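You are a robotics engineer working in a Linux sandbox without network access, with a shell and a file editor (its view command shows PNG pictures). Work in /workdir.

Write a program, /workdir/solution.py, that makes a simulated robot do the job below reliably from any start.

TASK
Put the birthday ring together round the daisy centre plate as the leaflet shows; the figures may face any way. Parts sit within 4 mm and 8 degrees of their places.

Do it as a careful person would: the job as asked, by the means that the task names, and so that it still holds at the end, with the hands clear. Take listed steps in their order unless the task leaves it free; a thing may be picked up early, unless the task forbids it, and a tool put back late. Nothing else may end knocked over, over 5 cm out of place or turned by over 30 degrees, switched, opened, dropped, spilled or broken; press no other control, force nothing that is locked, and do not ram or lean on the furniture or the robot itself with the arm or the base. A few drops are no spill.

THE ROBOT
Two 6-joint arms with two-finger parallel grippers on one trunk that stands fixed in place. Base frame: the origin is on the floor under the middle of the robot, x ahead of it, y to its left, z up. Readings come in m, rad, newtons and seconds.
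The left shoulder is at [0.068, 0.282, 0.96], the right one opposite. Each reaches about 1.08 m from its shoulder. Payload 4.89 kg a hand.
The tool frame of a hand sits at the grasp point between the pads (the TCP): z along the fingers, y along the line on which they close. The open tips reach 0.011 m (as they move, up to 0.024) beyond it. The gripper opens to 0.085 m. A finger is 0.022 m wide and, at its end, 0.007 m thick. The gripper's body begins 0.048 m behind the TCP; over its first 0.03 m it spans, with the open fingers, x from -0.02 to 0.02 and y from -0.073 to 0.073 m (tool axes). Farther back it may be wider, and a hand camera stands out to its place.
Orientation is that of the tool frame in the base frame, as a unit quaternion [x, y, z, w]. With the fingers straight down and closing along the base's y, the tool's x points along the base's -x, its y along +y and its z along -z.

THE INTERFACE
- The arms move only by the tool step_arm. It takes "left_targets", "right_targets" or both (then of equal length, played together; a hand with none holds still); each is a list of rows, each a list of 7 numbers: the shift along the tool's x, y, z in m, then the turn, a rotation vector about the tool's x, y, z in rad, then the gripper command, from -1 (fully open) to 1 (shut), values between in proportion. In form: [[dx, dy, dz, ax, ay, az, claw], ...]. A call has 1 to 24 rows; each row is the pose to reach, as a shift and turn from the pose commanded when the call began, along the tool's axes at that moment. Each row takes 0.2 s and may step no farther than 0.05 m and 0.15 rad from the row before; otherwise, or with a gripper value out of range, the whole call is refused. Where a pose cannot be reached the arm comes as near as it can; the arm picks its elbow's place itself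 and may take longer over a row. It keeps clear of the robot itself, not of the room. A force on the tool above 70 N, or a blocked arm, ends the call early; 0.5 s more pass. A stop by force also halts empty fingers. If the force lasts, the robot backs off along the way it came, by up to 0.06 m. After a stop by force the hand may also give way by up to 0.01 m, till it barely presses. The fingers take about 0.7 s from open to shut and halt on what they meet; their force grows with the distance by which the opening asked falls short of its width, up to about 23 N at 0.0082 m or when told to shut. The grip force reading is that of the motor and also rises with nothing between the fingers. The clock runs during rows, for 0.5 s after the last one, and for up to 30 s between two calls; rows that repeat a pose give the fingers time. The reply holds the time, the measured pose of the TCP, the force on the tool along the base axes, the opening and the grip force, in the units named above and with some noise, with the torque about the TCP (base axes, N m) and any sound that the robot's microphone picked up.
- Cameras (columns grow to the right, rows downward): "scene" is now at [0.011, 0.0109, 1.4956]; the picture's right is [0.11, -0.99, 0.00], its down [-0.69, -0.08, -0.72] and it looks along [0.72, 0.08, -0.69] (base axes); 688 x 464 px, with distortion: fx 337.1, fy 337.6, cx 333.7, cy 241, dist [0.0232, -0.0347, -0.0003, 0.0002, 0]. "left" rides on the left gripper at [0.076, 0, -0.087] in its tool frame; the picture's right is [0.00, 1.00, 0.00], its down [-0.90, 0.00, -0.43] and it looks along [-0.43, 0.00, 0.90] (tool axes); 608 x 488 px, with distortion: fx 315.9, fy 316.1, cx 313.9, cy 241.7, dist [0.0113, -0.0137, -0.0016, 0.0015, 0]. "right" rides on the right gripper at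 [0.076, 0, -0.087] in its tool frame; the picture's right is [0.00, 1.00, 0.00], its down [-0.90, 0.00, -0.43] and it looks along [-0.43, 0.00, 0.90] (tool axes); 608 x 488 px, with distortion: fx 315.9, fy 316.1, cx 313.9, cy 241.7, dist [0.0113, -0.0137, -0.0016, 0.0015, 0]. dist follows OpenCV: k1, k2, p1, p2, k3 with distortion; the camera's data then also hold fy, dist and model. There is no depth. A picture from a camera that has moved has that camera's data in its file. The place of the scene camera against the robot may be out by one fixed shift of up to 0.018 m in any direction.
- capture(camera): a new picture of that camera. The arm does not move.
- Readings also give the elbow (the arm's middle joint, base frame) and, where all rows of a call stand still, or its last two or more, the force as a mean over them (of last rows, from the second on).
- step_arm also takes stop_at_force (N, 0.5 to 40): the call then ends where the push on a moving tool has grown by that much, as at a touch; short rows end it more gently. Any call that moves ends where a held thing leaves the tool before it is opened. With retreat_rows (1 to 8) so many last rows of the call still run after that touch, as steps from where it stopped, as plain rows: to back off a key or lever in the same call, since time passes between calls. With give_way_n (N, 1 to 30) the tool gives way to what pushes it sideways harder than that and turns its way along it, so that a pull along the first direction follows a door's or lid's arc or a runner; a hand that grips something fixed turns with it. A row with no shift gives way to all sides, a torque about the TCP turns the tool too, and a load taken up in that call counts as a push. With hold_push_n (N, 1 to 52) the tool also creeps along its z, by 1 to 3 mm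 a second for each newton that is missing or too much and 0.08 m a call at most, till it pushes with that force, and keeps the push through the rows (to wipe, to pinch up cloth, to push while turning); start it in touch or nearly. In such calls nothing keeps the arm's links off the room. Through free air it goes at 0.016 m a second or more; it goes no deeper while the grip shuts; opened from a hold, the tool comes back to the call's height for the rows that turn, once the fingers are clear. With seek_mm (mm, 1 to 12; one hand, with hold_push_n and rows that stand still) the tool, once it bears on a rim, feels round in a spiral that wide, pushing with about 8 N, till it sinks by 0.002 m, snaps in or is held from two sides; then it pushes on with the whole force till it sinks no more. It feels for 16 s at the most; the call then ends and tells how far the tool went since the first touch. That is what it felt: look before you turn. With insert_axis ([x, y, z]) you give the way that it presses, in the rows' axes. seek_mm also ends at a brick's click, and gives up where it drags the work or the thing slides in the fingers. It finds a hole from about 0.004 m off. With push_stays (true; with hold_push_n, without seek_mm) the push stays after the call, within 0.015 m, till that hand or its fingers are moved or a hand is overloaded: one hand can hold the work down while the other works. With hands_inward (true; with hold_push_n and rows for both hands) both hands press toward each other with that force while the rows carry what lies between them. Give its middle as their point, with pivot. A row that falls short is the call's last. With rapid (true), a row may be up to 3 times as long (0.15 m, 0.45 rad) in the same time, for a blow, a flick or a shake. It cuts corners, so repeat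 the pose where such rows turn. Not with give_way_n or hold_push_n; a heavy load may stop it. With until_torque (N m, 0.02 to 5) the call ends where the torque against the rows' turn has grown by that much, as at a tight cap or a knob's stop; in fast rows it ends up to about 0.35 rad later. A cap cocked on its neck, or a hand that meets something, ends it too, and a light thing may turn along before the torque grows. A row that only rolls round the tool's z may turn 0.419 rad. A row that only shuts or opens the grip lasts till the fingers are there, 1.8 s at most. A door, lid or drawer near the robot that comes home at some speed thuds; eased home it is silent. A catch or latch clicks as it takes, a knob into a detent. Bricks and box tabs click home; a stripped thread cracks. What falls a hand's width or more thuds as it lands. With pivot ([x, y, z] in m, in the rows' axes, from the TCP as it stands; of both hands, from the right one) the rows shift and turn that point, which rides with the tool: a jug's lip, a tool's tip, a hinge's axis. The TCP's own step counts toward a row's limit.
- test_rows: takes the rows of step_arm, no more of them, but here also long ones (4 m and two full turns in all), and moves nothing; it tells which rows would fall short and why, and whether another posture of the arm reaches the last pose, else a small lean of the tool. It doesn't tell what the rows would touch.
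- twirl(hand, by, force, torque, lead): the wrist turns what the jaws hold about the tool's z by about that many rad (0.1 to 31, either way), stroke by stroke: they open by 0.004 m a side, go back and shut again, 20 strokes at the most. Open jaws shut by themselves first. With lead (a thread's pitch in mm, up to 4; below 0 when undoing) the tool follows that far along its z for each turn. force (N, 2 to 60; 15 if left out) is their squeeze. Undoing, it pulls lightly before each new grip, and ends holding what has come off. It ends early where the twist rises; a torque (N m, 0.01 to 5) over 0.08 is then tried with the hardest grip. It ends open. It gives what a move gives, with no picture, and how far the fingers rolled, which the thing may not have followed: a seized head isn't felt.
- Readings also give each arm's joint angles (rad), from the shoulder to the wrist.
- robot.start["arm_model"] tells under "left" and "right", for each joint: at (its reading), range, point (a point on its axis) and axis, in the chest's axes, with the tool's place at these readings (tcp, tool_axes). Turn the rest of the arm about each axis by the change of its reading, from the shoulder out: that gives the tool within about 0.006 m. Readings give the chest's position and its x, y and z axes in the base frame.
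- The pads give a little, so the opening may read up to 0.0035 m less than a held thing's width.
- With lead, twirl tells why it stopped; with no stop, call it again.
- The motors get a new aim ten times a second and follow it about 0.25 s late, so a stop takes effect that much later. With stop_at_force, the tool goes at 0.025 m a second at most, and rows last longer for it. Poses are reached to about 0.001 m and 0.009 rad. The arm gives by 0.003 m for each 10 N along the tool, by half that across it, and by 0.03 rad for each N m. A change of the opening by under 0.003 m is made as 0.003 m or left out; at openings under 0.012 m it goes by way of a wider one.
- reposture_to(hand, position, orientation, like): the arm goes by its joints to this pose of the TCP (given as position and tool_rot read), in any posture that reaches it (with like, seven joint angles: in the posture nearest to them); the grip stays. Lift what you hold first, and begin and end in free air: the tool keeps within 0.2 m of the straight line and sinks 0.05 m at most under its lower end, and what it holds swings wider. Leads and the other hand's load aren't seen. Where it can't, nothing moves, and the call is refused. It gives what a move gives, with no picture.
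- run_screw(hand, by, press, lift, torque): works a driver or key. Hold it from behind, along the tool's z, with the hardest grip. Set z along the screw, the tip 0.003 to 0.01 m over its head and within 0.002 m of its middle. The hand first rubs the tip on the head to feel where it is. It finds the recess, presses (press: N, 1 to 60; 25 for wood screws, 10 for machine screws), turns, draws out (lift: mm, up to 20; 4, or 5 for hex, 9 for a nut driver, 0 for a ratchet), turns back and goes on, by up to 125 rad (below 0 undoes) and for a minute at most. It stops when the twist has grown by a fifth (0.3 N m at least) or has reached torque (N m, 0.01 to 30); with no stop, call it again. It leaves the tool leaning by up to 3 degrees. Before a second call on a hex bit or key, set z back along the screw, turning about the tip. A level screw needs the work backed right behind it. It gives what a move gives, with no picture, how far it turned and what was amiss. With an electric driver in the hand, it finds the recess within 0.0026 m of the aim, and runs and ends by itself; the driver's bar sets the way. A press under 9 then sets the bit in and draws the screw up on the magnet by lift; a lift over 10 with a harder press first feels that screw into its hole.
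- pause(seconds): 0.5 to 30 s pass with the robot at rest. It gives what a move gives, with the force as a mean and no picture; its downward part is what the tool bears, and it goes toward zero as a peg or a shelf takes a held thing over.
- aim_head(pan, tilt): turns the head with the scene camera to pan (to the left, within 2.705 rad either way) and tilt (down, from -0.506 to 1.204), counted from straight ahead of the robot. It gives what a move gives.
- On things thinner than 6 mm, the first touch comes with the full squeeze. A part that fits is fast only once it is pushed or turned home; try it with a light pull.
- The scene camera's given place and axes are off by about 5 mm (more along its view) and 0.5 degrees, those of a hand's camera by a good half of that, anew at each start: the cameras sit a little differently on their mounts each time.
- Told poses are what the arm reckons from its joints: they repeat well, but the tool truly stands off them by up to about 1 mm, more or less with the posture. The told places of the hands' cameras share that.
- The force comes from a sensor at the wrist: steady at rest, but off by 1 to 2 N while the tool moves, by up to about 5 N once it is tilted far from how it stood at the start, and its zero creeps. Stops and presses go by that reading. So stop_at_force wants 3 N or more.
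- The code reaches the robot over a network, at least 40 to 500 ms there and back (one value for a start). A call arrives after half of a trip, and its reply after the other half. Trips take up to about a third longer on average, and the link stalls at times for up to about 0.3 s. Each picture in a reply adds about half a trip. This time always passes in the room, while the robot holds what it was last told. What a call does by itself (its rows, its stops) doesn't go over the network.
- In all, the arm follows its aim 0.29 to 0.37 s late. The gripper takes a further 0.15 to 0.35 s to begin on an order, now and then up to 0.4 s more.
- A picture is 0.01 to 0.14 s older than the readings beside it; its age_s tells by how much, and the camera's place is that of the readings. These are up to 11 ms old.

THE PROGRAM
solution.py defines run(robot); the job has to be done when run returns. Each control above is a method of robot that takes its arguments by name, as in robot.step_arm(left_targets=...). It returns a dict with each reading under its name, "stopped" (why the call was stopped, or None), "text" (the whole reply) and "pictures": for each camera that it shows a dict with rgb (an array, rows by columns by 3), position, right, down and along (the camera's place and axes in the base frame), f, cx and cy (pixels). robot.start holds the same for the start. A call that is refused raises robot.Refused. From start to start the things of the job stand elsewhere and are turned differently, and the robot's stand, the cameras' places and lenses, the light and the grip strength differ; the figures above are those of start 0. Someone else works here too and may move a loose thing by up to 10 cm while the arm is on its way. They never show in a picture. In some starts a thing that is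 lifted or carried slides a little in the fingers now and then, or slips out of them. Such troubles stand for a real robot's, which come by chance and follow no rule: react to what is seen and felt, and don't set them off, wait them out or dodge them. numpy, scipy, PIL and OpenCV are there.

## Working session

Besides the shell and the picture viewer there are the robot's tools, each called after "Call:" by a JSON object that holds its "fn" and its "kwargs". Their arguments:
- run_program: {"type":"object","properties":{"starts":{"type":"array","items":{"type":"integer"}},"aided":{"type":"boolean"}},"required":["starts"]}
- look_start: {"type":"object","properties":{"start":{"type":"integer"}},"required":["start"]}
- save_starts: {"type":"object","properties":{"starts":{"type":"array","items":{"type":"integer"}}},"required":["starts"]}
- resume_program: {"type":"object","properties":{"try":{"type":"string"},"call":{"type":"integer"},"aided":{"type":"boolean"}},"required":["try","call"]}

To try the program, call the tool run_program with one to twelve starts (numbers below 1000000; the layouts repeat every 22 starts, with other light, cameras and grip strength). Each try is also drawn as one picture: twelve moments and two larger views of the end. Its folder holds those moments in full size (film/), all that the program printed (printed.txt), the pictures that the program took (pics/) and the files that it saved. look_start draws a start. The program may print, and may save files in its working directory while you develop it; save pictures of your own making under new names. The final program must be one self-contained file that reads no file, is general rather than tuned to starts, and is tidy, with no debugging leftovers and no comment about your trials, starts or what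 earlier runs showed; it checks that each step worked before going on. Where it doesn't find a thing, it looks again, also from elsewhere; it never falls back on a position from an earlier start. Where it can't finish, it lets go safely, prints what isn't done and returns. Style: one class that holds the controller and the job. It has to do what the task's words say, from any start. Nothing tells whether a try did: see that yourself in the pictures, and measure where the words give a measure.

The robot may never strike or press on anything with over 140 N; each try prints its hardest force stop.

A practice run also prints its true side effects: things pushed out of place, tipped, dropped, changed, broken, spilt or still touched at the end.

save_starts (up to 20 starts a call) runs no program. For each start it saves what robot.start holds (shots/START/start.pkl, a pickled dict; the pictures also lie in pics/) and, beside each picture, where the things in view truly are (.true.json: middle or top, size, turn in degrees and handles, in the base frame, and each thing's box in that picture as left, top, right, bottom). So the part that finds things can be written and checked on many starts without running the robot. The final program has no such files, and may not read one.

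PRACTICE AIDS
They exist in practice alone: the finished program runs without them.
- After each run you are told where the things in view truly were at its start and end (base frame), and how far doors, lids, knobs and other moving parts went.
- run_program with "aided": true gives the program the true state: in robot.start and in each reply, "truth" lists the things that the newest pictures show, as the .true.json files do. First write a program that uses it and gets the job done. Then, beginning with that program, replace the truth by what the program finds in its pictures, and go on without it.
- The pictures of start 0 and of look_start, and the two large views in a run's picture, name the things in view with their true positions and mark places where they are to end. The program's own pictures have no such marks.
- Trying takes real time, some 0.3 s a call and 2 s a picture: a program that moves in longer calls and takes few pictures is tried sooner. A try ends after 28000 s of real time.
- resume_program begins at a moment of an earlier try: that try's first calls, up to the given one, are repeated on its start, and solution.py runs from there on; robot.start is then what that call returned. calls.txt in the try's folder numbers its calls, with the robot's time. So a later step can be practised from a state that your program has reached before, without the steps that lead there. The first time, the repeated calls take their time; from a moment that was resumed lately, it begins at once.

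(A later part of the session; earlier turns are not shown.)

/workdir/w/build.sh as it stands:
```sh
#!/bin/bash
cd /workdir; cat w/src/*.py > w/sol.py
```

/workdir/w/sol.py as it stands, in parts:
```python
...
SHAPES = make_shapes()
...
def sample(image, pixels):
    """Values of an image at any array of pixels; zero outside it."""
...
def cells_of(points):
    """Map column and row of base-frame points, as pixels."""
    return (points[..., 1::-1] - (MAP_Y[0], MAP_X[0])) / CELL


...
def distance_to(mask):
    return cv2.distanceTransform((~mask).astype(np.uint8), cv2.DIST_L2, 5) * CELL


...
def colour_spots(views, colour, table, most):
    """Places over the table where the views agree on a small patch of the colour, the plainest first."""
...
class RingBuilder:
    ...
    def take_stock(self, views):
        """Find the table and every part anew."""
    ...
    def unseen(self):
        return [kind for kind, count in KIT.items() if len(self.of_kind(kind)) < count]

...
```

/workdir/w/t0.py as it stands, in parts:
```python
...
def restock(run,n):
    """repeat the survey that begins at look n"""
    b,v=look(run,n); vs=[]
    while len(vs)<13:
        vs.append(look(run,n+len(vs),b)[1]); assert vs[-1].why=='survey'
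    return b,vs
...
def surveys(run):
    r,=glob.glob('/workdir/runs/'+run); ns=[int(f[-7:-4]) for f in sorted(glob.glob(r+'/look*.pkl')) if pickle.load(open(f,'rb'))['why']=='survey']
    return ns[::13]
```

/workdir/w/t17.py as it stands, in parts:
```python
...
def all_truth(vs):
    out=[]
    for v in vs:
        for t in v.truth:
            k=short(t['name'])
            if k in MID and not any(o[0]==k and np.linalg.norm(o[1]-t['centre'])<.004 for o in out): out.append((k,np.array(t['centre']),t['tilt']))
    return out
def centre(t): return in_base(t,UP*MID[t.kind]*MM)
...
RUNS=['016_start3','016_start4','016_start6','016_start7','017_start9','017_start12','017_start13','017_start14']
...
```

```bash
cd /workdir/w; cat src/70_job.py
```

```text
    # --------------------------------------------------------------------------------- the ring

    def of_kind(self, kind):
        return [thing for thing in self.things if thing.kind == kind]

    def hosts(self, kind):
        """The parts of the ring, as far as it is built, that take a part of this kind."""
        return [thing for thing in self.things if thing.kind in TAKEN_BY.get(kind, ()) and (thing.host or thing.kind == 'plate')]

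    def vacancies(self, kind):
        return [host for host in self.hosts(kind) if not any(thing.host is host for thing in self.of_kind(kind))]

    def loose(self):
        return [thing for thing in self.standing() if not thing.host and thing.kind not in ('plate', 'rack')]

    def read_ring(self):
        """Turn the plate's frame so that its x points at the yellow piece's place, and note the pieces that are in."""
        pieces = [thing for thing in self.things if thing.kind in RING_ORDER]
        for plate in self.of_kind('plate'):
            plate.axes = max(quarter_turns(plate), key=lambda frame: sum(sits(piece, frame) for piece in pieces)).axes
            for piece in pieces:
                piece.host = plate if sits(piece, plate) else None

    def next_step(self):
        """The kinds of part in the leaflet's first step that is not done."""
        for kinds in STEPS:
            open_kinds = [kind for kind in kinds if sum(bool(t.host) for t in self.of_kind(kind)) < KIT[kind]]
            if open_kinds:
                return open_kinds
        return []

    # --------------------------------------------------------------------------------- choosing

    def plan(self, thing, starts, goals, host=None, absent=(), hooks=None):
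        """The cheapest hand and grip to move the part, for each pair of a start and a goal."""
        if self.load:
            hands, grips = [self.load.hand], [grip_of(self.load)]
        else:
            hands, grips = HANDS, hooks or grips_on(starts[0])
        at_start = make_field(self.standing(thing, *absent), self.table)
        at_goal = make_field(self.standing(thing, host, *absent), self.table) if host else at_start
        costs = np.array([grip_costs(at_goal, hand, goals, grips) + [grip.cost for grip in grips]
                          + (0 if self.load else grip_costs(at_start, hand, starts, grips)[:, None]) for hand in hands])
        costs = np.moveaxis(costs.reshape(len(hands), len(starts), len(goals), -1), 0, 2).reshape(len(starts), len(goals), -1)
        return [[Record(thing=thing, goal=goal, host=host, cost=row[best], hand=hands[best // len(grips)],
                        grip=grips[best % len(grips)], hooked=bool(hooks))
                 for goal, row, best in zip(goals, block, block.argmin(1))] for block in costs]

    def goals(self, kind, host):
        place = seat(kind, host)
        return [place] if kind in RING_ORDER else all_turns(kind, place.position)

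    def direct(self, thing, host, absent=()):
        return cheapest(self.plan(thing, [thing], self.goals(thing.kind, host), host, absent)[0])

    def free_places(self, thing, lean):
        """Lists of poses with this lean at free places on the table, away from the ring; the handiest comes first."""
        taken = (height_map(self.standing(thing), self.table.z) > 0) | self.table.clutter
        for plate in self.of_kind('plate'):
            taken |= np.linalg.norm(MAP - plate.position[:2], axis=-1) < RING_OUTER * MM + 0.012
        room = distance_to(taken | ~table_top(self.table))
        cells, spare = MAP[::4, ::4].reshape(-1, 2), room[::4, ::4].ravel()
        small = is_small(thing)
        costs = (np.linalg.norm(cells - (0.76, 0.05), axis=1) + 0.4 * np.linalg.norm(cells - thing.position[:2], axis=1)
                 - 5 * np.minimum(spare, 0.05 if small and is_upright(thing) else 0.08))
        costs[spare < (0.028 if small else 0.04)] = np.inf
        axes = leaning(0, lean, attitude(thing)[2] * (lean > 0))
        for cell in cells[cheapest_apart(cells, costs, 0.04 if small else 0.02, 30)]:
            poses = [pose for pose in all_turns(thing.kind, (*cell, self.table.z), axes) if footprint_room(room, pose) > 0.008]
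            if poses:
                yield poses

    def detour(self, thing, host, absent=(), lean=0.0):
        """The best move to a free place from which the part can go on: to its host, or to a lesser lean."""
        best = Record(cost=np.inf)
        for tried, poses in enumerate(self.free_places(thing, lean)):
            moves = self.plan(thing, [thing], poses, None, absent)[0]
            if (host or lean and not self.load) and np.isfinite(cheapest(moves).cost):
                lesser = max((rest for rest in rest_leans(thing.kind) if rest < lean), default=0)
                goals = self.goals(thing.kind, host) if host else next(self.free_places(thing, lesser), poses)
                for move, onward in zip(moves, self.plan(thing, poses, goals, host, absent)):
                    move.cost = 2.5 + 0.3 * move.cost + cheapest(onward).cost
            best = cheapest([best, *moves])
            if best.cost < 3 + (0.3 if is_upright(thing) else 2) * tried:
                break
        return best

    def put_aside(self, thing):
        """A move to a free place, where the part is to stand or, if it cannot yet, to lie handier."""
        for lean in rest_leans(thing.kind) if is_small(thing) and not is_upright(thing) else [0.0]:
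            move = self.detour(thing, None, lean=lean)
            if np.isfinite(move.cost):
                break
        return move

    def in_the_way(self, thing, poses):
        """Loose things that lie where the part is to go."""
        distance = distance_to(height_map(poses, self.table.z) > 0)
        return [other for other in self.loose() if other is not thing and footprint_room(distance, other) < 0.007]

    def along_table(self, thing, goal, hooks=None):
        """The move that draws the part along the table to the goal, or one that clears its way."""
        way = [make_thing(thing.kind, place, thing.axes) for place in np.linspace(thing.position, goal.position, 4)[1:]]
        fixed = [other for other in self.standing(thing) if other.host or other.kind in ('plate', 'rack')]
        if footprint_room(distance_to(height_map(fixed, self.table.z) > 0), goal) < 0.004:
            return Record(cost=np.inf)
        for blocker in self.in_the_way(thing, way):
            return self.put_aside(blocker)
        return self.plan(thing, [thing], [goal], hooks=hooks)[0][0]

    def draw_nearer(self, piece):
        """A move that brings a piece within reach of a grip, or nearer to that."""
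        moves = [Record(cost=np.inf)]
        for bearing in np.radians([0, 24, -24, 180, 156, 204]):
            behind = piece.axes @ turn('z', bearing)[:, 0]
            for length in (0.04, 0.08) if behind[0] > 0.5 else ():
                goal = make_thing(piece.kind, piece.position - length * behind, piece.axes)
                moves.append(self.along_table(piece, goal, hooks_at(bearing)))
                moves[-1].cost += min(self.holding_cost(piece, goal), 12) + abs(np.sin(bearing))
        return cheapest(moves)

    def holding_cost(self, thing, pose, host=None, absent=()):
        """How awkward it is at best to hold the part in this pose."""
        return self.plan(thing, [pose], [pose], host, absent)[0][0].cost

    def options(self, pairs):
        """Moves that further a step with these pairs of a part and a host, the most fitting first."""
        fallen = [thing for thing in self.loose() if not is_upright(thing)]
        for thing in fallen:
            yield self.put_aside(thing)
        pairs = [(thing, host) for thing, host in pairs if is_upright(thing)]
        pieces = [thing for thing, _ in pairs if thing.kind in RING_ORDER]
        for piece in pieces:
            if not np.isfinite(self.holding_cost(piece, piece, absent=self.loose())):
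                yield self.draw_nearer(piece)
        moves = [self.direct(thing, host) for thing, host in pairs if not self.in_the_way(thing, [seat(thing.kind, host)])]
        moves.sort(key=lambda move: move.cost)
        for move in moves if pieces else ():
            if move.cost > EASY:
                yield cheapest([move, self.detour(move.thing, move.host)])
        best_for_place = {(move.thing.kind, id(move.host)): move for move in reversed(moves)}
        yield from sorted((move for move in best_for_place.values() if move.cost <= EASY), key=lambda move: -move.cost)
        for move in () if pieces else moves:
            yield cheapest([move, self.detour(move.thing, move.host)])
        for thing, host in pairs:
            place = seat(thing.kind, host)
            near = sorted((other for other in self.loose() if other is not thing), key=lambda other: min(
                np.linalg.norm(other.position - end.position) for end in (thing, place)) - other.shape.radius)[:4]
            for blocker in self.in_the_way(thing, [place]) or self.hindering(thing, host, near):
                yield self.put_aside(blocker)
        for piece in pieces:
            yield self.draw_nearer(piece)
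        for thing in fallen:
            for other in self.loose():
                if other is not thing and np.linalg.norm(middle(other) - middle(thing)) < 0.07 + other.shape.radius:
                    yield self.put_aside(other)

    def choose_move(self, kinds):
        """The next move of the step: a part into the ring if that goes well, else one that prepares for it."""
        pairs = [(thing, host) for kind in kinds for host in self.vacancies(kind) for thing in self.loose() if thing.kind == kind]
        for move in self.options(pairs):
            if np.isfinite(move.cost):
                return move
        raise RuntimeError('the ' + ' or the '.join(kinds) + (' cannot be reached' if pairs else ' is not found'))

    def hindering(self, thing, host, near):
        """The fewest of the near things without which the part could be put in."""
        for group in [[other] for other in near] + [near]:
            if np.isfinite(self.direct(thing, host, group).cost) or np.isfinite(self.detour(thing, host, group).cost):
                return group
        return []

    def ring_cost(self, plate):
        """How awkward it is to put the four pieces round a plate in this pose."""
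        small = [thing for thing in self.loose() if thing.kind not in RING_ORDER]
        cost = 0
        for index, kinds in enumerate(PIECE_STEPS):
            later = [kind for step in PIECE_STEPS[index + 1:] for kind in step]
            for piece in [piece for kind in kinds for piece in self.of_kind(kind)]:
                absent = small + [thing for thing in self.things if thing.kind not in (*later, 'rack') and not is_small(thing)]
                place = seat(piece.kind, plate)
                cost += min(self.direct(piece, plate, absent).cost, 6 + self.holding_cost(piece, place, plate, absent), 20)
                cost += sum(6 if other.kind in later else other.kind in kinds for other in self.in_the_way(piece, [place]))
        return cost

    def plate_move(self, plate):
        """A short move of the plate to where the ring has more room, if it lacks that; else None."""
        places = plate.position + grid(*[np.arange(-10, 11) * 0.004] * 2, [0])
        shifts = np.linalg.norm(places - plate.position, axis=1)
        flat = (height_map(self.of_kind('rack'), self.table.z) > 0) | self.table.clutter
        off_table, far = ~table_top(self.table), MAP[..., 0] > 1.0
        crowding = np.maximum(places[:, 0] - 0.895, 0)
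        for mask, gap, weight in ((flat, 0.009, 4), (off_table & ~far, 0.002, 2), (off_table & far, 0.03, 1)):
            crowding += weight * np.maximum(RING_OUTER * MM + gap - sample(distance_to(mask), cells_of(places)), 0)
        worthwhile = (shifts < 0.042) & (crowding < crowding[shifts.argmin()] - 0.014)
        for place in places[cheapest_apart(places, np.where(worthwhile, crowding + 0.2 * shifts, np.inf), 0.01, 6)]:
            move = self.along_table(plate, make_thing('plate', place, plate.axes))
            if np.isfinite(move.cost):
                return move
        return None

    def make_room(self, plate):
        """Shift the plate a little if the ring would not fit where it lies, and choose the yellow piece's tenon."""
        for _ in range(5):
            move = self.plate_move(plate)
            if move:
                self.carry(move)
            if not move or move.thing is plate:
                break
        plate.axes = min(quarter_turns(plate), key=self.ring_cost).axes

    # --------------------------------------------------------------------------------- handling

    def look_down(self, hand, thing, stance, opening):
        """Hold the open hand over the part in this stance and find the part in the picture."""
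        for extra in (0.0, 0.05):
            lift = top(thing) + 0.035 - stance[2] + finger_tip(opening)
            if extra:
                self.glide(hand, [raised(self.stance(hand), extra)])
            else:
                self.travel(hand, raised(stance, lift), opening)
            if self.confirm(thing, self.look(hand)):
                return
        raise RuntimeError(f'the {thing.kind} is not where it was')

    def reach(self, hand, thing, grip):
        """Bring the open fingers down to the part."""
        self.look_down(hand, thing, grip_stance(thing, grip), grip.width + 2 * FINGER_GAP)
        stance = unwound(hand, grip_stance(thing, grip))
        self.glide(hand, [raised(stance, top(thing) + 0.012 + finger_tip(grip.width) - stance[2])])
        if self.feel_down(hand, stance, 0.005) > 0.003:
            raise RuntimeError(f'the fingers met something at the {thing.kind}')

    def grasp(self, hand, thing, grip):
        self.set_opening(hand, 0)
        opening = self.reading[hand + '_opening']
        if not -(0.004 if is_upright(thing) else min(0.007, grip.width / 2)) < opening - grip.width < 0.003:
            self.set_opening(hand, grip.width + 2 * FINGER_GAP)
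            raise RuntimeError(f'the fingers did not close on the {thing.kind}')
        position, axes = self.pose(hand)
        held = grip.axes.T @ (grip.centre - grip.position)
        held[[0, 2]] = ((in_base(thing, grip.centre) - position) @ axes)[[0, 2]]
        self.load = Record(hand=hand, thing=thing, width=min(grip.width, opening + MM), axes=grip.axes.T,
                           position=held - grip.axes.T @ grip.centre)
        if not is_small(thing) and is_upright(thing) and self.check_load(self.look(hand)) < 0.5:
            self.load = None
            self.set_opening(hand, grip.width + 2 * FINGER_GAP)
            raise RuntimeError(f'the {thing.kind} is not in the fingers as it should be')

    def draw_inland(self):
        """Bring a small load from near the table's edges farther in, so that it is not raised where it could be lost."""
        hand, here = self.load.hand, self.stance(self.load.hand)
        inland = distance_to(~table_top(self.table) | (MAP[..., 0] > 1.1))
        shifts = grid(np.arange(-8, 9) * 0.015, np.arange(-8, 9) * 0.015, [0.006, 0.021, 0.03], [0], [0])
        gains = np.minimum(sample(inland, cells_of(middle(self.load.thing) + shifts[:, :3])), 0.13)
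        gains = gains - gains[len(shifts) // 2] - 0.15 * np.linalg.norm(shifts[:, :2], axis=1) - shifts[:, 2]
        field = make_field(self.standing(), self.table)
        for shift in shifts[np.argsort(-gains)[:np.sum(gains > 0.005)]]:
            way = np.linspace(raised(here, shift[2]), here + shift, 24)
            if self.passable(hand, way, field).all():
                self.glide(hand, way[:1])
                self.glide(hand, way[1:])
                return

    def load_stance(self, goal):
        """The stance that brings the held part to the goal."""
        load = self.load
        stance = stance_of(goal.position, goal.axes @ load.axes.T)
        stance[:3] -= tool_axes(stance) @ load.position
        return unwound(load.hand, stance)

    def check_load(self, view):
        """See how the part really sits in the fingers, where it may have slid down."""
        load = self.load
        thing = make_thing(load.thing.kind, load.thing.position, load.thing.axes)
        frame = turn('z', stance_of(view.tool_position, view.tool_axes)[3])
        slides = grid([0], [0], np.arange(-0.01, 0.0001, 0.0005), [0], [0], [0])
        share, _ = fit_edges(thing, [view], [], (0.0003, 0.0003, 0.0005, 0.002, 0.005, 0.005), slides, frame)
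        load.position, load.axes = (thing.position - view.tool_position) @ view.tool_axes, view.tool_axes.T @ thing.axes
        self.track_load()
        return share

    def follow_host(self, host, view):
        """Find the host in the view, and take it that what sits on it has moved with it."""
        position, axes = host.position, host.axes
        if not self.confirm(host, view):
            raise RuntimeError(f'the {host.kind} is not where it was')
        change = host.axes @ axes.T
        for thing in self.things:
            if rests_on(thing, host):
                thing.position, thing.axes = host.position + change @ (thing.position - position), change @ thing.axes

    def put(self, goal, host):
        hand, thing = self.load.hand, self.load.thing
        rim = host.position[2] + host.shape.height - goal.position[2] if host else 0.004
        for _ in range(3):
            self.travel(hand, raised(self.load_stance(goal), rim + 0.022))
            view = self.look(hand)
            self.check_load(view)
            if host:
                self.follow_host(host, view)
                place = seat(thing.kind, host)
                goal = place if thing.kind in RING_ORDER else make_thing(thing.kind, place.position, goal.axes)
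            stance = self.load_stance(goal)
            self.glide(hand, [raised(stance, rim + 0.009)])
            if self.feel_down(hand, raised(stance, -2 * MM), 0.002) < (rim - 0.003 if host else 0.014):
                break
        else:
            raise RuntimeError(f'the {thing.kind} does not go in')
        self.release(goal, host)

    def slide(self, goal):
        """Draw the held part along the table to the goal."""
        self.feel_down(self.load.hand, raised(self.load_stance(goal), 0.5 * MM), 0.004)
        self.release(goal, None)

    def pull(self, move):
        """Draw the part toward its goal with the finger tips behind it, and see where it has got to."""
        stance = grip_stance(move.goal, move.grip)
        self.feel_down(move.hand, stance, 0.004)
        self.feel_down(move.hand, stance + np.r_[0.005 * unit(move.thing.position - move.goal.position), 0, 0], 0.004)
        move.thing.position = move.goal.position
        self.survey()

    def release(self, goal, host):
        """Let go, rise, and see that the part stays where it was put."""
        hand, thing, opening = self.load.hand, self.load.thing, self.load.width + 2 * FINGER_GAP
        self.load = None
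        self.set_opening(hand, opening)
        thing.position[2] = goal.position[2]
        thing.axes = turn('z', heading(thing.axes @ goal.axes.T)) @ goal.axes
        stance = self.stance(hand)
        self.glide(hand, [raised(stance, top(thing) + 0.035 - stance[2] + finger_tip(opening))])
        if not is_upright(thing):
            self.survey()
            return
        view = self.look(hand)
        if host:
            self.follow_host(host, view)
        if not self.confirm(thing, view) or host and not sits(thing, host):
            raise RuntimeError(f'the {thing.kind} did not stay where it was put')
        thing.host, self.handled = host, None

    def carry(self, move):
        self.handled = move.thing
        self.reach(move.hand, move.thing, move.grip)
        if move.hooked:
            self.pull(move)
            return
        self.grasp(move.hand, move.thing, move.grip)
        if move.thing.kind == 'plate':
            self.slide(move.goal)
            return
        if is_small(move.thing):
            self.draw_inland()
        self.put(move.goal, move.host)

    def set_down(self):
        """Put the held part on a free place."""
        move = self.put_aside(self.load.thing)
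        if not np.isfinite(move.cost):
            raise RuntimeError(f'there is no free place for the {self.load.thing.kind}')
        self.put(move.goal, None)

    def build(self):
        """Work through the leaflet's steps."""
        if self.unseen():
            raise RuntimeError('not found: ' + ', '.join(self.unseen()))
        if not any(thing.host for thing in self.things):
            for plate in self.of_kind('plate'):
                self.make_room(plate)
        for _ in range(60):
            kinds = self.next_step()
            if not kinds:
                return
            self.carry(self.choose_move(kinds))
        raise RuntimeError('the work makes no headway')

    def run(self):
        setbacks = 0
        while setbacks < MOST_SETBACKS:
            try:
                if self.load:
                    self.set_down()
                self.survey()
                if not self.next_step():
                    break
                self.build()
            except (RuntimeError, self.robot.Refused) as trouble:
                print('Setback:', trouble)
                setbacks += 1
        if self.load:
            self.set_down()
        for hand in HANDS:
            self.park(hand)
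        print('Not done: ' + ', '.join(self.next_step()) if self.next_step() else 'The ring is complete.')


def run(robot):
    RingBuilder(robot).run()
```

```bash
cd /workdir/w; cat dbg.py t0.py t17.py t10.py t8.py t16.py par.sh x_drop2.py ed.py
```

```text
# ======================================================================= debugging wrapper
import pickle, time, traceback
np.set_printoptions(precision=1, suppress=True, linewidth=200)
NAMES = {'daisy centre plate': 'plate', 'brass candle holder': 'holder', 'cream candle': 'candle'}


class Debug(RingBuilder):
    looks = 0
    truth = []
    seen = {}

    def say(self, *a):
        print('%6.1f' % self.reading['clock'], *a)

    def look(self, hand):
        view = super().look(hand)
        self.looks += 1
        self.truth = self.reading.get('truth') or []
        self.truth = self.truth.get('things', []) if isinstance(self.truth, dict) else self.truth
        self.seen.update({(t['name'], tuple(t['centre'])): t for t in self.truth if t.get('tilt', 0) > 4})
        pic = {k: v for k, v in self.reading['pictures'][hand].items() if k != 'rgb'}
        reading = {k: v for k, v in self.reading.items() if k != 'pictures'}
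        ix = lambda t: next((i for i, o in enumerate(self.things) if o is t), None)
        things = [(t.kind, t.position.copy(), t.axes.copy(), ix(t.host)) for t in self.things]
        load = self.load and {**vars(self.load), 'thing': ix(self.load.thing)}
        table = {**vars(self.table), 'clutter': np.packbits(self.table.clutter)}
        import sys
        with open('look%03d.pkl' % self.looks, 'wb') as f:
            pickle.dump(dict(hand=hand, pic=pic, reading=reading, things=things, load=load, mount=self.mount, table=table,
                             calibrated=self.calibrated, why=sys._getframe(1).f_code.co_name), f)
        return view

    def off(self, thing):
        best = None
        for t in self.truth:
            kind = NAMES.get(t['name'], t['name'].split()[0])
            if kind == thing.kind:
                mid = {'holder': 12, 'candle': 34.5, 'fir': 31, 'heart': 24, 'daisy': 26, 'ladybird': 29, 'plate': 10}.get(kind, 10)
                c = in_base(thing, np.array([-9.5 * (kind in RING_ORDER), 0, mid]) * MM)
                f = max(thing.shape.folds, 1)
                e = np.r_[(c - t['centre']) * 1000, np.degrees(wrap(f * (heading(thing.axes) - np.radians(t.get('yaw', 0)))) / f) * (thing.shape.folds > 0)]
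                if best is None or np.linalg.norm(e[:3]) < np.linalg.norm(best[:3]):
                    best, tilt = e, t.get('tilt')
        return '' if best is None else 'err %s tilt %s' % (best, tilt)

    def take_stock(self, views):
        super().take_stock(views)
        self.say('stock z %.4f' % self.table.z, 'unseen', self.unseen(), ' '.join('%s%s%d' % (t.kind[:2], '*' * bool(t.host), t.mark * 100) for t in self.things))
        for t in self.seen.values():
            self.say('  TRUE', t['name'], t['centre'], 'yaw', t['yaw'], 'tilt', t['tilt'], t['foot_top_z'])
        self.seen = {}
        if STOP_UNSEEN and self.unseen():
            raise SystemExit

    def carry(self, move):
        self.say('MOVE', move.thing.kind, move.hand, 'to', move.host.kind if move.host else 'table', 'cost %.1f' % move.cost,
                 move.thing.position[:2] * 1000, move.goal.position[:2] * 1000, np.degrees(grip_stance(move.thing, move.grip)[3:]), np.degrees(grip_stance(move.goal, move.grip)[3:]))
        super().carry(move)

    def confirm(self, thing, view, *a, **k):
        before = thing.position.copy()
        ok = super().confirm(thing, view, *a, **k)
        self.say('  #%d confirm' % self.looks, thing.kind, ok, getattr(self, 'last_fit', ''), 'moved', (thing.position - before) * 1000, self.off(thing))
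        return ok

    def check_load(self, view):
        p, a = self.load.position.copy(), self.load.axes.copy()
        r = super().check_load(view)
        if self.load:
            self.say('  #%d load' % self.looks, r, 'moved', (self.load.position - p) * 1000, np.degrees(Rotation.from_matrix(self.load.axes @ a.T).as_rotvec()), self.off(self.load.thing), 'open %.1f' % (self.reading[self.load.hand + '_opening'] * 1000))
        return r

    def track_load(self):
        load = self.load
        try:
            super().track_load()
        except RuntimeError:
            self.say('  SLIP', load.thing.kind, 'from', load.thing.position * 1000, 'tcp rise %.1f' % ((self.pose(load.hand)[0][2] - self.grasp_z) * 1000), self.reading['stopped'])
            raise

    def grasp(self, hand, thing, grip):
        self.grasp_z = self.pose(hand)[0][2]
        super().grasp(hand, thing, grip)

    def survey(self):
        self.seen = {}
        super().survey()

    def feel_down(self, hand, stance, step):
        r = super().feel_down(hand, stance, step)
        self.say('  feel %.1f' % (r * 1000), (self.pose(hand)[0] - stance[:3])[:2] * 1000, 'stop' if self.reading['stopped'] else '', np.array(self.reading[hand + '_wrist_force']))
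        return r


_fit = fit_edges
def fit_edges(*a, **k):
    r = _fit(*a, **k)
    Debug.last_fit = '%.2f/%d' % r[:2]
    return r


MOST_SETBACKS = 8
STOP_UNSEEN = True


def run(robot):
    try:
        Debug(robot).run()
    except SystemExit:
        print('stopped for study')
import sys,pickle,json,time; sys.path.insert(0,'/workdir/w')
from sol import *
np.set_printoptions(precision=2,suppress=True,linewidth=170)
NAMES={'daisy centre plate':'plate','brass candle holder':'holder','cream candle':'candle'}
def short(n): return NAMES.get(n,n.split()[0])
def truth(s):
    out=[]
    for f in ('scene','left','right'):
        for t in json.load(open(f'/workdir/shots/{s}/pics/000_{f}.true.json'))['things']:
            k=short(t['name']); c=np.array(t['centre']); y=np.radians(t['yaw'])
            if k not in SHAPES: continue
            if k in RING_ORDER: c[:2]+=0.0095*np.array([np.cos(y),np.sin(y)])
            c[2]=t['foot_top_z'][0]
            if not any(o.kind==k and np.linalg.norm(o.position-c)<.005 for o in out): out.append(make_thing(k,c,turn('z',y)))
    return out
def views(b,s):
    vs=[]
    for h in HANDS:
        for k in range(5):
            d=pickle.load(open(f'/workdir/w/sv{s}/s_{h}{k}.pkl','rb')); vs.append(b.make_view(h,d['pic'],d['last']))
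    return vs
def overlay(v,things,sc=2,crop=None,mask=True):
    im=v.rgb[...,::-1].astype(np.uint8).copy()
    if mask:
        e=cv2.morphologyEx(v.free.astype(np.uint8),cv2.MORPH_GRADIENT,np.ones((2,2),np.uint8))>0; im[e]=(255,255,0)
    lo=np.zeros(2,int)
    if crop is not None:
        c,r=crop; lo=np.round(project(v,c)).astype(int)-r
        im=cv2.warpAffine(im,np.float32([[1,0,-lo[0]],[0,1,-lo[1]]]),(2*r,2*r))
    im=cv2.resize(im,None,fx=sc,fy=sc,interpolation=cv2.INTER_CUBIC)
    for t in things:
        sc_=scan_edges(t,v,[o for o in things if o is not t],3)
        if not len(sc_.points): continue
        off,ok=nearest_edges(sc_,0,1.5); ok&=abs(off)<0.9
        for p,o in zip(project(v,sc_.points),ok): cv2.circle(im,tuple(int(round(q*16)) for q in (p-lo+.5)*sc-.5),16,(255,0,0) if o else (255,0,255),-1,cv2.LINE_AA,4)
    return im
def sheet(ims,cols,fn='/tmp/t.png'):
    ims=list(ims); ims+=[np.zeros_like(ims[0])]*(-len(ims)%cols)
    cv2.imwrite(fn,np.vstack([np.hstack(ims[i:i+cols]) for i in range(0,len(ims),cols)]))
def err(t,tr):
    c=[o for o in tr if o.kind==t.kind]
    if not c: return None
    o=min(c,key=lambda o:np.linalg.norm(o.position-t.position)); f=max(t.shape.folds,1)
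    return np.r_[(t.position-o.position)*1000, np.degrees(wrap(f*(heading(t.axes)-heading(o.axes)))/f)*(t.shape.folds>0)]
def old_world(s):
    b=RingBuilder(None); b.mount,b.table,an,nud=pickle.load(open(f'/workdir/w/cal{s}.pkl','rb')); b.calibrated=True
    vs=views(b,s)
    for v,n in zip(vs,nud): v.nudge=n; b.aim(v)
    return b,vs,[make_thing(*a) for a in an]
def probes(shape):
    h=int(shape.radius/CELL)+2; m=section(shape,np.eye(3),shape.level,h)>0.99
    m=cv2.erode(m.astype(np.uint8),np.ones((3,3) if shape.radius>.02 else (1,1),np.uint8))>0
    ij=np.argwhere(m); return np.c_[(ij-h)*CELL,np.full(len(ij),shape.level)]
def view_of(b,f):
    d=pickle.load(open(f,'rb')); pic=d['pic']
    h=min(HANDS,key=lambda h:np.linalg.norm(np.array(d['last'][h+'_position'])-pic['position']))
    return b.make_view(h,pic,d['last'])

def builder(s):
    l=pickle.load(open(f'/workdir/w/sv{s}/s_left0.pkl','rb'))['last']
    return RingBuilder(Record(start=l,Refused=KeyError))

import glob
def look(run,n,b=None):
    """builder and view at the n-th look of a run"""
    run,=glob.glob('/workdir/runs/%03d_*'%run) if isinstance(run,int) else glob.glob('/workdir/runs/'+run)
    f=glob.glob(run+'/**/look%03d.pkl'%n,recursive=True)[0]; d=pickle.load(open(f,'rb'))
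    pics=[p for p in sorted(glob.glob(run+'/pics/*.png'),key=lambda p:int(p.split('/')[-1].split('_')[0])) if not p.split('/')[-1].startswith('000') and 'scene' not in p.split('/')[-1]]
    pic=dict(d['pic'],rgb=cv2.imread(pics[n-1])[...,::-1])
    if b is None:
        b=RingBuilder(Record(start=d['reading'],Refused=KeyError))
        b.mount=d['mount']; b.calibrated=d['calibrated']; b.table=Record(**d['table']); b.table.clutter=np.unpackbits(b.table.clutter)[:MAP[...,0].size].reshape(MAP.shape[:2])>0
        b.things=[make_thing(*t[:3]) for t in d['things']]
        for t,r in zip(b.things,d['things']): t.host=None if r[3] is None else b.things[r[3]]
        if d['load']: b.load=Record(**dict(d['load'],thing=b.things[d['load']['thing']]))
    v=b.make_view(d['hand'],pic,d['reading']); v.why=d['why']; v.truth=d['reading'].get('truth')
    return b,v
def true_thing(v,t,b):
    ts=[o for o in v.truth if short(o['name'])==t.kind]
    o=min(ts,key=lambda o:np.linalg.norm(o['centre']-t.position)); c=np.array(o['centre']); y=np.radians(o['yaw'])
    if t.kind in RING_ORDER: c[:2]+=0.0095*np.array([np.cos(y),np.sin(y)])
    c[2]=o['foot_top_z'][0]
    r=make_thing(t.kind,c,turn('z',y)); r.tilt=o['tilt']; return r
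def target(b,v,kind):
    return min(b.of_kind(kind),key=lambda t:np.linalg.norm((t.position-v.tool_position)[:2]))
def restock(run,n):
    """repeat the survey that begins at look n"""
    b,v=look(run,n); vs=[]
    while len(vs)<13:
        vs.append(look(run,n+len(vs),b)[1]); assert vs[-1].why=='survey'
    return b,vs
def stock(b): return 'unseen %s '%b.unseen()+' '.join('%s%s%d'%(t.kind[:2],'*'*bool(t.host),t.mark*100) for t in b.things)
def surveys(run):
    r,=glob.glob('/workdir/runs/'+run); ns=[int(f[-7:-4]) for f in sorted(glob.glob(r+'/look*.pkl')) if pickle.load(open(f,'rb'))['why']=='survey']
    return ns[::13]
from t0 import *
MID={'holder': 12, 'candle': 34.5, 'fir': 31, 'heart': 24, 'daisy': 26.5, 'ladybird': 29.5}
def all_truth(vs):
    out=[]
    for v in vs:
        for t in v.truth:
            k=short(t['name'])
            if k in MID and not any(o[0]==k and np.linalg.norm(o[1]-t['centre'])<.004 for o in out): out.append((k,np.array(t['centre']),t['tilt']))
    return out
def centre(t): return in_base(t,UP*MID[t.kind]*MM)
def lean(t): return np.degrees(np.arccos(min(t.axes[2,2],1)))
RUNS=['016_start3','016_start4','016_start6','016_start7','017_start9','017_start12','017_start13','017_start14']
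def save(b,f): pickle.dump((b.reading,b.table,[(t.kind,t.position,t.axes,next((i for i,o in enumerate(b.things) if o is t.host),None)) for t in b.things]),open(f,'wb'))
if __name__=='__main__':
  for a in sys.argv[1:]:
    r=RUNS[int(a)]; t0=time.time()
    b,vs=restock(r,surveys(r)[-1]); b.look_round=lambda t:[]; b.take_stock(vs)
    print(r,'%.0fs'%(time.time()-t0),stock(b)); save(b,f'fall{a}.pkl')
    tr=all_truth(vs)
    for t in b.things:
        if not is_small(t): continue
        o=min([o for o in tr if o[0]==t.kind],key=lambda o:np.linalg.norm(centre(t)-o[1]),default=None)
        if o is None: print('  ?',t.kind,centre(t),lean(t)); continue
        e=(centre(t)-o[1])*1000
        if o[2]>4 or np.abs(e).max()>2.2 or lean(t)>4: print('  ',t.kind,o[1],'tilt',o[2],'%.0f'%lean(t),e,'%.2f'%t.mark)
from t0 import *
class Sim(RingBuilder):
    def carry(self,m):
        st=grip_stance(m.thing,m.grip); en=grip_stance(m.goal,m.grip)
        self.log.append('%s%s:%s%.1f(%d)'%(m.thing.kind[:3],'' if m.host else 'PULL' if m.hooked else '>>',m.hand[0],m.cost,np.degrees(st[4])))
        m.thing.position,m.thing.axes,m.thing.host=m.goal.position.copy(),m.goal.axes.copy(),m.host
def load(s):
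    l=pickle.load(open(f'/workdir/w/sv{s}/s_left0.pkl','rb'))['last']
    b=Sim(Record(start=l,Refused=KeyError)); b.table,th=pickle.load(open(f'st{s}.pkl','rb')); b.things=[make_thing(*t) for t in th]; b.log=[]
    return b
if __name__=='__main__':
  for s in map(int,sys.argv[1:]):
    t0=time.time(); b=load(s)
    try: b.build()
    except RuntimeError as e: b.log.append('ERR '+str(e))
    print(s,'%.0fs'%(time.time()-t0),' '.join(b.log),flush=True)
from t0 import *
for s in map(int,sys.argv[1:]):
    t0=time.time(); b=builder(s); vs=views(b,s); tr=truth(s); b.take_stock(vs)
    es=np.abs([e for e in (err(t,tr) for t in b.things) if e is not None])
    print(s,'%.0fs'%(time.time()-t0),'unseen',b.unseen(),'maxerr',es.max(0),' '.join('%s%d'%(t.kind[:2],t.mark*100) for t in b.things),flush=True)
    pickle.dump((b.table,[(t.kind,t.position,t.axes) for t in b.things]),open(f'st{s}.pkl','wb'))
from t0 import *
for r in sys.argv[1:]:
    for n in surveys(r)[:4]:
        t0=time.time(); b,vs=restock(r,n); b.take_stock(vs); print(r,n,'%.0fs'%(time.time()-t0),stock(b),flush=True)
#!/bin/bash
export OMP_NUM_THREADS=1 OPENBLAS_NUM_THREADS=1
python $1 0 1 2 3 4 5 6 7 8 9 > /tmp/o1 2>&1 & python $1 10 11 12 13 14 15 16 17 18 19 > /tmp/o2 2>&1; wait; cat /tmp/o1 /tmp/o2

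class Drop(Debug):
    def run(self):
        self.survey()
        plate, = self.of_kind('plate')
        ring = plate.position[0] < 0.8
        if ring:
            self.make_room(plate)
            while self.next_step()[0] in RING_ORDER or len(self.vacancies('holder')) > 2:
                self.carry(self.choose_move(self.next_step()))
        small = [t for t in self.loose() if is_small(t)]
        for i in self.random.permutation(len(small)):
            t = small[i]
            try:
                m = self.plan(t, [t], [t])[0][0]
                if not np.isfinite(m.cost):
                    continue
                self.reach(m.hand, t, m.grip)
                self.grasp(m.hand, t, m.grip)
                if ring and i % 3:
                    a = self.random.uniform(0, 7)
                    goal = make_thing(t.kind, plate.position + (0.085 * np.cos(a), 0.085 * np.sin(a), 0.06), t.axes)
                    self.travel(m.hand, self.load_stance(goal))
                    way = unit(np.r_[self.random.normal(size=2), 0, 0, 0]) * 0.008
                else:
                    self.glide(m.hand, [raised(self.stance(m.hand), 0.085 if t.kind == 'candle' else 0.07)])
                    way = unit(np.r_[(0.82, 0.0) - t.position[:2], 0, 0, 0]) * 0.025
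                    if t.kind == 'candle':
                        way = np.r_[-0.02, 0.01 * (i % 3 - 1), 0, 0, 0]
                self.load = None
                self.things = [o for o in self.things if o is not t]
                here = self.stance(m.hand)
                self.claw[m.hand] = 1 - 2 * (m.grip.width + 0.012) / FULL_OPENING
                self.follow(m.hand, here + np.outer([1, 2, 3, 4, 4], way))
                self.glide(m.hand, [raised(self.stance(m.hand), 0.03)])
            except RuntimeError as e:
                print('ERR', t.kind, e)
                self.load = None
        self.loud = True
        self.survey()
    loud = False
    def say(self, *a):
        if self.loud: print(*a)

def run(robot):
    try:
        Drop(robot).run()
    except SystemExit:
        pass
def sub(f,a,b):
    import glob
    f,=glob.glob('/workdir/w/src/'+f+'*')
    s=open(f).read(); assert s.count(a)==1,(f,a,s.count(a)); open(f,'w').write(s.replace(a,b))
def cut(f,a,b,new):
    """replace from marker a up to (not including) marker b"""
    import glob
    f,=glob.glob('/workdir/w/src/'+f+'*')
    s=open(f).read(); assert s.count(a)==1,(f,a,s.count(a)); i=s.index(a); j=s.index(b,i+1) if b else len(s)
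    open(f,'w').write(s[:i]+new+s[j:])
```

```bash
cd /workdir/w; nproc; ./build.sh; time ./par.sh t8.py | cut -c1-170
```

```text
2
Traceback (most recent call last):
  File "/workdir/w/t8.py", line 3, in <module>
    t0=time.time(); b=builder(s); vs=views(b,s); tr=truth(s); b.take_stock(vs)
                                                              ~~~~~~~~~~~~^^^^
  File "/workdir/w/sol.py", line 1387, in take_stock
    if not self.hunt(kind, views, [hint if hint.host else self.settle(hint) for hint in hints]):
           ~~~~~~~~~^^^^^^^^^^^^^^^^^^^^^^^^^^^^^^^^^^^^^^^^^^^^^^^^^^^^^^^^^^^^^^^^^^^^^^^^^^^
  File "/workdir/w/sol.py", line 1363, in hunt
    thing = self.search(trials[index], views + self.look_round(trials[index]))
                                               ~~~~~~~~~~~~~~~^^^^^^^^^^^^^^^
  File "/workdir/w/sol.py", line 1349, in look_round
    self.travel(hand, stances[index % len(stances)], FULL_OPENING)
    ~~~~~~~~~~~^^^^^^^^^^^^^^^^^^^^^^^^^^^^^^^^^^^^^^^^^^^^^^^^^^^
  File "/workdir/w/sol.py", line 1142, in travel
    self.park(HANDS[1 - HANDS.index(hand)])
    ~~~~~~~~~^^^^^^^^^^^^^^^^^^^^^^^^^^^^^^
  File "/workdir/w/sol.py", line 1162, in park
    self.travel(hand, PARK[hand], FULL_OPENING)
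    ~~~~~~~~~~~^^^^^^^^^^^^^^^^^^^^^^^^^^^^^^^^
  File "/workdir/w/sol.py", line 1156, in travel
    self.glide(hand, np.vstack([(line + pull[:, None] * inward)[1:-1], line[-1]]))
    ~~~~~~~~~~^^^^^^^^^^^^^^^^^^^^^^^^^^^^^^^^^^^^^^^^^^^^^^^^^^^^^^^^^^^^^^^^^^^^
  File "/workdir/w/sol.py", line 1094, in glide
    stopped = self.follow(hand, np.vstack([rows, rows[-1]]))
  File "/workdir/w/sol.py", line 1084, in follow
    self.reading.update(self.robot.step_arm(**{hand + '_targets': targets.tolist()}, **options))
                        ^^^^^^^^^^^^^^^^^^^
AttributeError: 'types.SimpleNamespace' object has no attribute 'step_arm'
10 13s unseen [] maxerr [0.93 0.66 1.08 1.06] ra84 pl88 ye95 or97 bl93 gr95 ho86 ho82 ho82 ho80 fi74 he91 la75 da72 ca91 ca86 ca86 ca85
11 12s unseen [] maxerr [0.54 0.97 1.53 0.96] ra90 pl87 ye91 or94 bl92 gr95 ho90 ho85 ho84 ho83 fi88 he90 la85 da77 ca90 ca88 ca88 ca85
12 13s unseen [] maxerr [1.06 1.02 1.17 1.22] ra91 pl90 ye93 or95 bl96 gr93 ho83 ho80 ho80 ho76 fi77 he88 la82 da80 ca88 ca87 ca83 ca74
13 13s unseen [] maxerr [0.79 0.96 0.99 1.34] ra90 pl86 ye90 or95 bl92 gr94 ho87 ho81 ho79 ho78 fi89 he91 la78 da75 ca85 ca80 ca79 ca74
14 13s unseen [] maxerr [0.86 1.14 1.07 1.05] ra92 pl91 ye95 or95 bl96 gr93 ho90 ho89 ho85 ho76 fi87 he80 la72 da81 ca95 ca85 ca85 ca83
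15 14s unseen [] maxerr [1.01 0.98 1.66 1.  ] ra84 pl89 ye93 or96 bl93 gr94 ho88 ho87 ho86 ho80 fi73 he90 la76 da81 ca93 ca90 ca90 ca87
16 12s unseen [] maxerr [0.99 1.36 2.5  0.66] ra90 pl89 ye94 or95 bl94 gr93 ho83 ho82 ho82 ho76 fi85 he89 la78 da73 ca88 ca83 ca79 ca76
17 12s unseen [] maxerr [1.41 1.16 1.47 0.59] ra94 pl92 ye91 or95 bl89 gr95 ho91 ho88 ho87 ho84 fi86 he89 la88 da82 ca89 ca89 ca88 ca84
18 13s unseen [] maxerr [1.35 2.04 1.13 0.65] ra91 pl91 ye93 or93 bl93 gr92 ho88 ho86 ho85 ho84 fi79 he91 la73 da78 ca86 ca76 ca74 ca72
19 13s unseen [] maxerr [0.75 1.25 1.67 0.58] ra88 pl89 ye92 or95 bl92 gr95 ho86 ho86 ho86 ho79 fi72 he87 la73 da82 ca94 ca88 ca85 ca84
real	2m7.153s
user	2m14.427s
sys	0m9.620s
```

```bash
cd /workdir/w; time ./par.sh t10.py | cut -c1-420
```

```text
0 15s gre:l1.4(8) yel:l1.0(15) ora>>:l5.9(15) ora:l2.6(15) blu:l1.2(-8) hol:l1.6(15) hol:l0.1(0) hol:l0.1(0) hol>>:r2.5(0) hol:l0.0(0) dai:r2.0(22) hea:l0.0(0) fir:l0.0(0) lad>>:r3.6(0) lad:l0.8(15) can:l1.7(22) can:l0.2(8) can:l1.6(22) can:r0.8(15)
1 10s gre:l1.8(-8) hol>>:r0.1(0) yel:l0.9(15) ora:l2.6(15) blu:l0.9(-15) hol:l0.1(0) hol:l0.4(8) hol:r0.3(7) hol:l1.8(21) hea:l0.3(8) dai:r0.2(0) lad:l0.0(0) fir:l0.0(0) can:l0.8(15) can:r0.8(15) can:r0.0(0) can:r0.0(0)
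2 14s pla>>:r0.1(0) yel:l1.9(15) gre:l0.9(15) ora:l1.1(-15) blu:l0.4(8) hol:l0.1(0) hol:l0.1(0) hol:l0.1(0) hol:r0.0(0) dai:r0.8(15) hea>>:r4.5(22) hea:r0.0(0) fir:r1.7(22) lad>>:r4.9(40) lad:l0.2(7) can:r0.7(8) can:r0.2(8) can:r0.0(0) can:r0.0(0)
3 10s yel:l1.1(-15) gre:l0.2(0) ora:l1.9(15) blu:l0.5(-8) hol:l0.1(0) hol:r0.1(0) hol:l1.7(22) hol:r2.9(28) hea:r0.3(8) dai:r0.0(0) lad:l0.3(8) fir:l0.2(8) can:l0.2(8) can:r0.2(8) can:r0.0(0) can:r0.0(0)
4 15s yel:l1.5(8) gre:l0.4(8) ora>>:l5.4(-29) blu:l1.0(-15) ora:l0.9(15) hol:l0.8(15) hol:l0.2(8) hol:r3.0(29) hol:r3.9(29) dai:r3.1(29) hea:l0.1(0) fir:r0.8(14) lad>>:r4.7(21) lad:l0.2(8) can:l0.8(14) can:l0.2(8) can:l0.2(8) can:r0.2(8)
5 22s yel:l1.9(8) gre:l0.5(8) oraPULL:l7.6(34) ora>>:l6.5(8) ora:l3.4(22) blu:l0.9(15) hol:l1.7(22) hol:l0.2(7) hol:l0.1(0) hol:l0.0(0) hea:l0.1(0) can>>:r0.2(8) dai>>:r6.4(41) dai:l0.8(15) lad:l1.0(15) fir>>:r2.6(0) fir:l0.1(0) can:l1.7(22) can:l1.9(21) can:r1.6(21) can:r0.8(15)
6 13s yel:l1.6(8) gre:l0.4(8) ora>>:l4.0(22) blu:l0.5(8) ora:l0.2(-8) hol:l0.8(14) hol:l0.1(0) hol:l0.0(0) hol:r0.0(0) dai:l2.9(29) hea:l1.3(15) lad:l0.2(0) fir>>:l3.9(34) fir:r0.0(0) can:l0.8(14) can:l1.0(14) can:r0.0(0) can:r0.0(0)
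7 11s gre:l1.8(14) yel:l0.4(8) blu:l1.7(0) ora:l0.3(0) hol:l0.8(15) hol:l2.3(22) hol:r0.8(14) hol:r1.3(14) hea:l3.5(29) dai>>:l4.3(22) dai:l0.0(0) fir:r1.2(15) lad:l0.1(0) can:l0.8(15) can:l0.8(14) can:r0.8(14) can:r0.2(7)
8 15s pla>>:l0.2(8) yel:l1.6(8) gre:l0.7(8) oraPULL:l5.4(29) ora>>:l5.9(-8) ora:l3.1(15) blu:l1.0(-8) hol:l1.6(15) hol:l0.2(8) hol:l0.8(15) hol:r1.1(15) dai:r3.5(29) hea:l0.1(0) lad:l0.9(15) fir:l0.0(0) can:l1.7(22) can:l0.8(15) can:l1.7(21) can:r1.6(14)
9 17s yel>>:l5.9(41) yel:l1.1(8) gre:l0.2(0) ora:l3.7(8) blu:l1.2(-14) hol:l0.1(0) hol:r0.1(0) hol:l0.2(8) hol:r3.8(29) hea:r0.1(0) dai:r0.0(0) lad:l3.9(29) fir:r1.2(14) can:l0.8(14) can:r0.2(8) can:r0.0(0) can:r0.0(0)
10 12s gre:l0.4(8) yel:l0.4(7) blu:l0.5(8) ora:l0.4(7) hol:l0.0(0) hol:l0.1(0) hol:l1.6(22) hol:r0.2(8) dai:r3.7(29) hea>>:r4.0(15) hea:l0.0(0) lad:l0.1(0) fir:r0.0(0) can:l0.2(7) can:l0.3(8) can:r0.0(0) can:r0.0(0)
11 10s pla>>:l0.1(0) yel:l2.5(15) hea>>:l0.0(0) gre:l0.3(0) ora:l3.4(8) blu:l0.4(-8) hol:l0.8(15) hol:l0.1(0) hol:r0.2(8) hol>>:r2.6(8) hol:l0.0(0) dai:l0.3(8) hea:l0.0(0) lad:l3.5(29) fir:r2.5(22) can:l0.8(15) can:l0.8(15) can:r0.6(7) can:r0.2(8)
12 13s yel:l1.9(8) gre:l0.4(8) ora>>:l3.9(0) blu:l1.1(-8) ora:l0.4(8) hol:l0.8(15) hol:l0.3(7) hol:l0.0(0) hol:r0.2(8) dai:l1.1(15) hea>>:r4.6(22) hea:l0.0(0) lad:l0.2(0) fir:l0.0(0) can:l0.8(14) can:l1.7(21) can:r1.7(22) can:r0.2(8)
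13 12s gre:l0.7(0) yel:l0.4(-8) ora:l0.7(0) blu:l0.4(8) hol:l0.1(0) hol:l0.1(0) hol:l0.2(8) hol:l0.8(14) hea:l0.1(0) dai>>:l3.8(29) dai:l0.0(0) lad:l0.7(8) fir>>:r4.4(-34) fir:l0.0(0) can:l1.9(22) can:r1.7(22) can:r0.6(8) can:r0.2(7)
14 14s gre:l0.5(8) yel:l0.4(8) blu:l0.4(-8) hol>>:l0.7(7) ora>>:l3.9(14) ora:l0.6(0) hol:l0.3(8) hol:l0.1(0) hol:l0.0(0) hol:l0.2(8) hea:r0.1(0) dai>>:r4.6(22) dai:l0.0(0) fir:r2.9(29) lad>>:r3.5(29) lad:l0.0(0) can:l1.1(14) can:l2.2(22) can:r0.8(14) can:r0.2(8)
15 13s yel:l2.6(8) gre:l0.3(0) ora>>:l5.4(22) ora:l1.8(8) blu:l0.2(0) hol:l0.8(8) hol:l0.1(0) hol:l0.0(0) hol:l0.0(0) hea:l2.9(29) dai:l0.3(7) lad:l0.3(8) fir:l0.2(8) can:l0.8(15) can:l0.2(8) can:l0.8(14) can:r0.8(15)
16 9s yel:l1.0(15) gre:l0.4(8) ora:l1.2(0) blu:l0.5(8) hol:l0.4(8) hol:l0.8(15) hol:r0.3(8) hol:r1.7(22) hea:l2.4(22) dai:l0.8(0) fir:r0.2(8) lad:l0.0(0) can:l0.8(14) can:l1.7(22) can:r0.2(7) can:r0.0(0)
17 12s pla>>:l0.0(0) yel:l1.7(-15) gre:l0.5(7) blu:l1.5(8) ora:l0.5(8) hol:r0.0(0) hol:r0.0(0) hol:l0.0(0) hol:r1.0(15) dai:r2.1(8) hea>>:r3.9(8) hea:r0.0(0) fir:r0.8(14) lad:l0.7(8) can:r0.8(15) can:r0.0(0) can:r0.0(0) can:r0.0(0)
18 21s pla>>:l0.2(8) gre:l1.3(-7) hea>>:l0.0(0) yel:l0.6(8) blu:r7.4(35) ora:l1.7(8) hol:l1.8(22) hol:l0.2(7) hol:l0.2(0) hol:l0.2(8) dai:l0.0(0) hea:l0.0(0) fir:l1.7(22) lad:l0.9(15) can:l2.1(22) can:l3.5(29) can:r1.2(15) can:r0.4(8)
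19 12s gre:l1.4(8) yel:l0.6(-8) ora:l1.3(8) hol>>:r0.1(0) blu:l1.1(0) hol:r0.1(0) hol:l0.1(0) hol:l0.2(0) hol:l1.7(22) dai:l0.8(15) hea:r0.4(8) fir:r0.0(0) lad>>:r4.1(-8) lad:l0.2(7) can:l0.0(0) can:l0.0(0) can:l0.0(0) can:r0.0(0)
real	2m22.832s
user	4m22.071s
sys	0m7.305s
```

```bash
cd /workdir/w; cat > t18.py <<'E'
from t17 import *
import sol
for a in sys.argv[1:]:
    r=RUNS[int(a)]
    b,vs=restock(r,surveys(r)[-1]); old=b.table.clutter.copy(); b.hunt=lambda *a:False
    frees=[v.free for v in vs]; b.take_stock(vs); b.table.clutter=old
    masked=[v.free for v in vs]
    tr=all_truth(vs); print(r,b.unseen(),'clutter cells',old.sum())
    miss=[o for o in tr if not any(t.kind==o[0] and np.linalg.norm(centre(t)-o[1])<.004 for t in b.things)]
    for k in {o[0] for o in miss}:
        out=[]
        for fs in (frees,masked):
            for v,f in zip(vs,fs): v.free=f
            sp=colour_spots(vs,SHAPES[k].colour,b.table,60)
            sp2=sp[sample(distance_to(old),cells_of(sp))>0.015]
            for s in (sp,sp2):
                out.append([int(np.r_[np.flatnonzero(np.linalg.norm(s-o[1][:2],axis=1)<0.025),99][0]) for o in miss if o[0]==k])
        print('  ',k,[(tuple(np.round(o[1],2)),int(o[2])) for o in miss if o[0]==k].__repr__().replace('np.float64',''),out)
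E
export OMP_NUM_THREADS=1; (python t18.py 0 1 2 3 > /tmp/o1 2>&1 & python t18.py 4 5 6 7 > /tmp/o2 2>&1; wait; cat /tmp/o1 /tmp/o2)
```

```text
016_start3 ['holder', 'daisy'] clutter cells 9515
   daisy [(((0.74), (-0.33), (0.75)), 97)] [[1], [1], [0], [0]]
   holder [(((0.95), (0.08), (0.75)), 64), (((1.04), (-0.22), (0.75)), 64)] [[2, 1], [2, 1], [1, 0], [1, 0]]
016_start4 ['holder'] clutter cells 9686
   holder [(((0.86), (-0.07), (0.75)), 64), (((0.72), (0.06), (0.75)), 64)] [[0, 1], [0, 1], [0, 1], [0, 1]]
016_start6 ['holder'] clutter cells 9084
   holder [(((0.67), (0.04), (0.75)), 64)] [[0], [0], [0], [0]]
016_start7 ['daisy'] clutter cells 10962
   daisy [(((1.0), (0.13), (0.75)), 76)] [[2], [2], [0], [0]]
017_start9 ['holder', 'fir', 'ladybird', 'daisy', 'candle'] clutter cells 8853
   ladybird [(((0.75), (0.07), (0.79)), 0)] [[8], [2], [4], [1]]
   candle [(((0.69), (0.06), (0.8)), 0), (((0.63), (0.09), (0.8)), 0)] [[14, 42], [9, 27], [40, 2], [22, 1]]
   holder [(((0.8), (0.16), (0.77)), 36)] [[6], [3], [99], [99]]
   daisy [(((0.78), (0.13), (0.79)), 0)] [[99], [99], [99], [99]]
017_start12 ['holder', 'fir', 'heart', 'daisy', 'candle'] clutter cells 8512
   heart [(((1.04), (-0.13), (0.75)), 98)] [[0], [0], [0], [0]]
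   holder [(((0.72), (-0.05), (0.77)), 64)] [[1], [0], [1], [0]]
   daisy [(((0.62), (-0.05), (0.75)), 97)] [[2], [2], [1], [1]]
   candle [(((1.0), (0.05), (0.75)), 90), (((0.9), (-0.24), (0.76)), 112)] [[21, 30], [16, 19], [15, 7], [10, 6]]
   fir [(((0.68), (-0.12), (0.75)), 79)] [[0], [0], [0], [0]]
017_start13 ['holder', 'fir', 'ladybird', 'daisy', 'candle'] clutter cells 10943
   ladybird [(((0.94), (0.27), (0.75)), 97)] [[2], [0], [2], [0]]
   candle [(((0.71), (0.18), (0.8)), 0), (((0.77), (0.09), (0.8)), 0)] [[99, 99], [99, 99], [99, 99], [99, 99]]
   holder [(((0.88), (0.2), (0.77)), 37)] [[16], [10], [99], [99]]
   daisy [(((0.85), (0.15), (0.76)), 113)] [[0], [0], [99], [99]]
017_start14 ['holder', 'fir', 'heart', 'ladybird', 'daisy', 'candle'] clutter cells 8859
   heart [(((0.65), (-0.02), (0.75)), 98)] [[3], [2], [3], [2]]
   holder [(((0.76), (-0.49), (0.01)), 0), (((0.67), (-0.19), (0.75)), 64)] [[99, 1], [99, 1], [99, 0], [99, 0]]
   daisy [(((1.0), (-0.06), (0.75)), 97)] [[3], [3], [3], [3]]
   candle [(((0.85), (-0.23), (0.76)), 90)] [[52], [31], [99], [99]]
   ladybird [(((0.94), (0.04), (0.75)), 97)] [[2], [0], [2], [0]]
```

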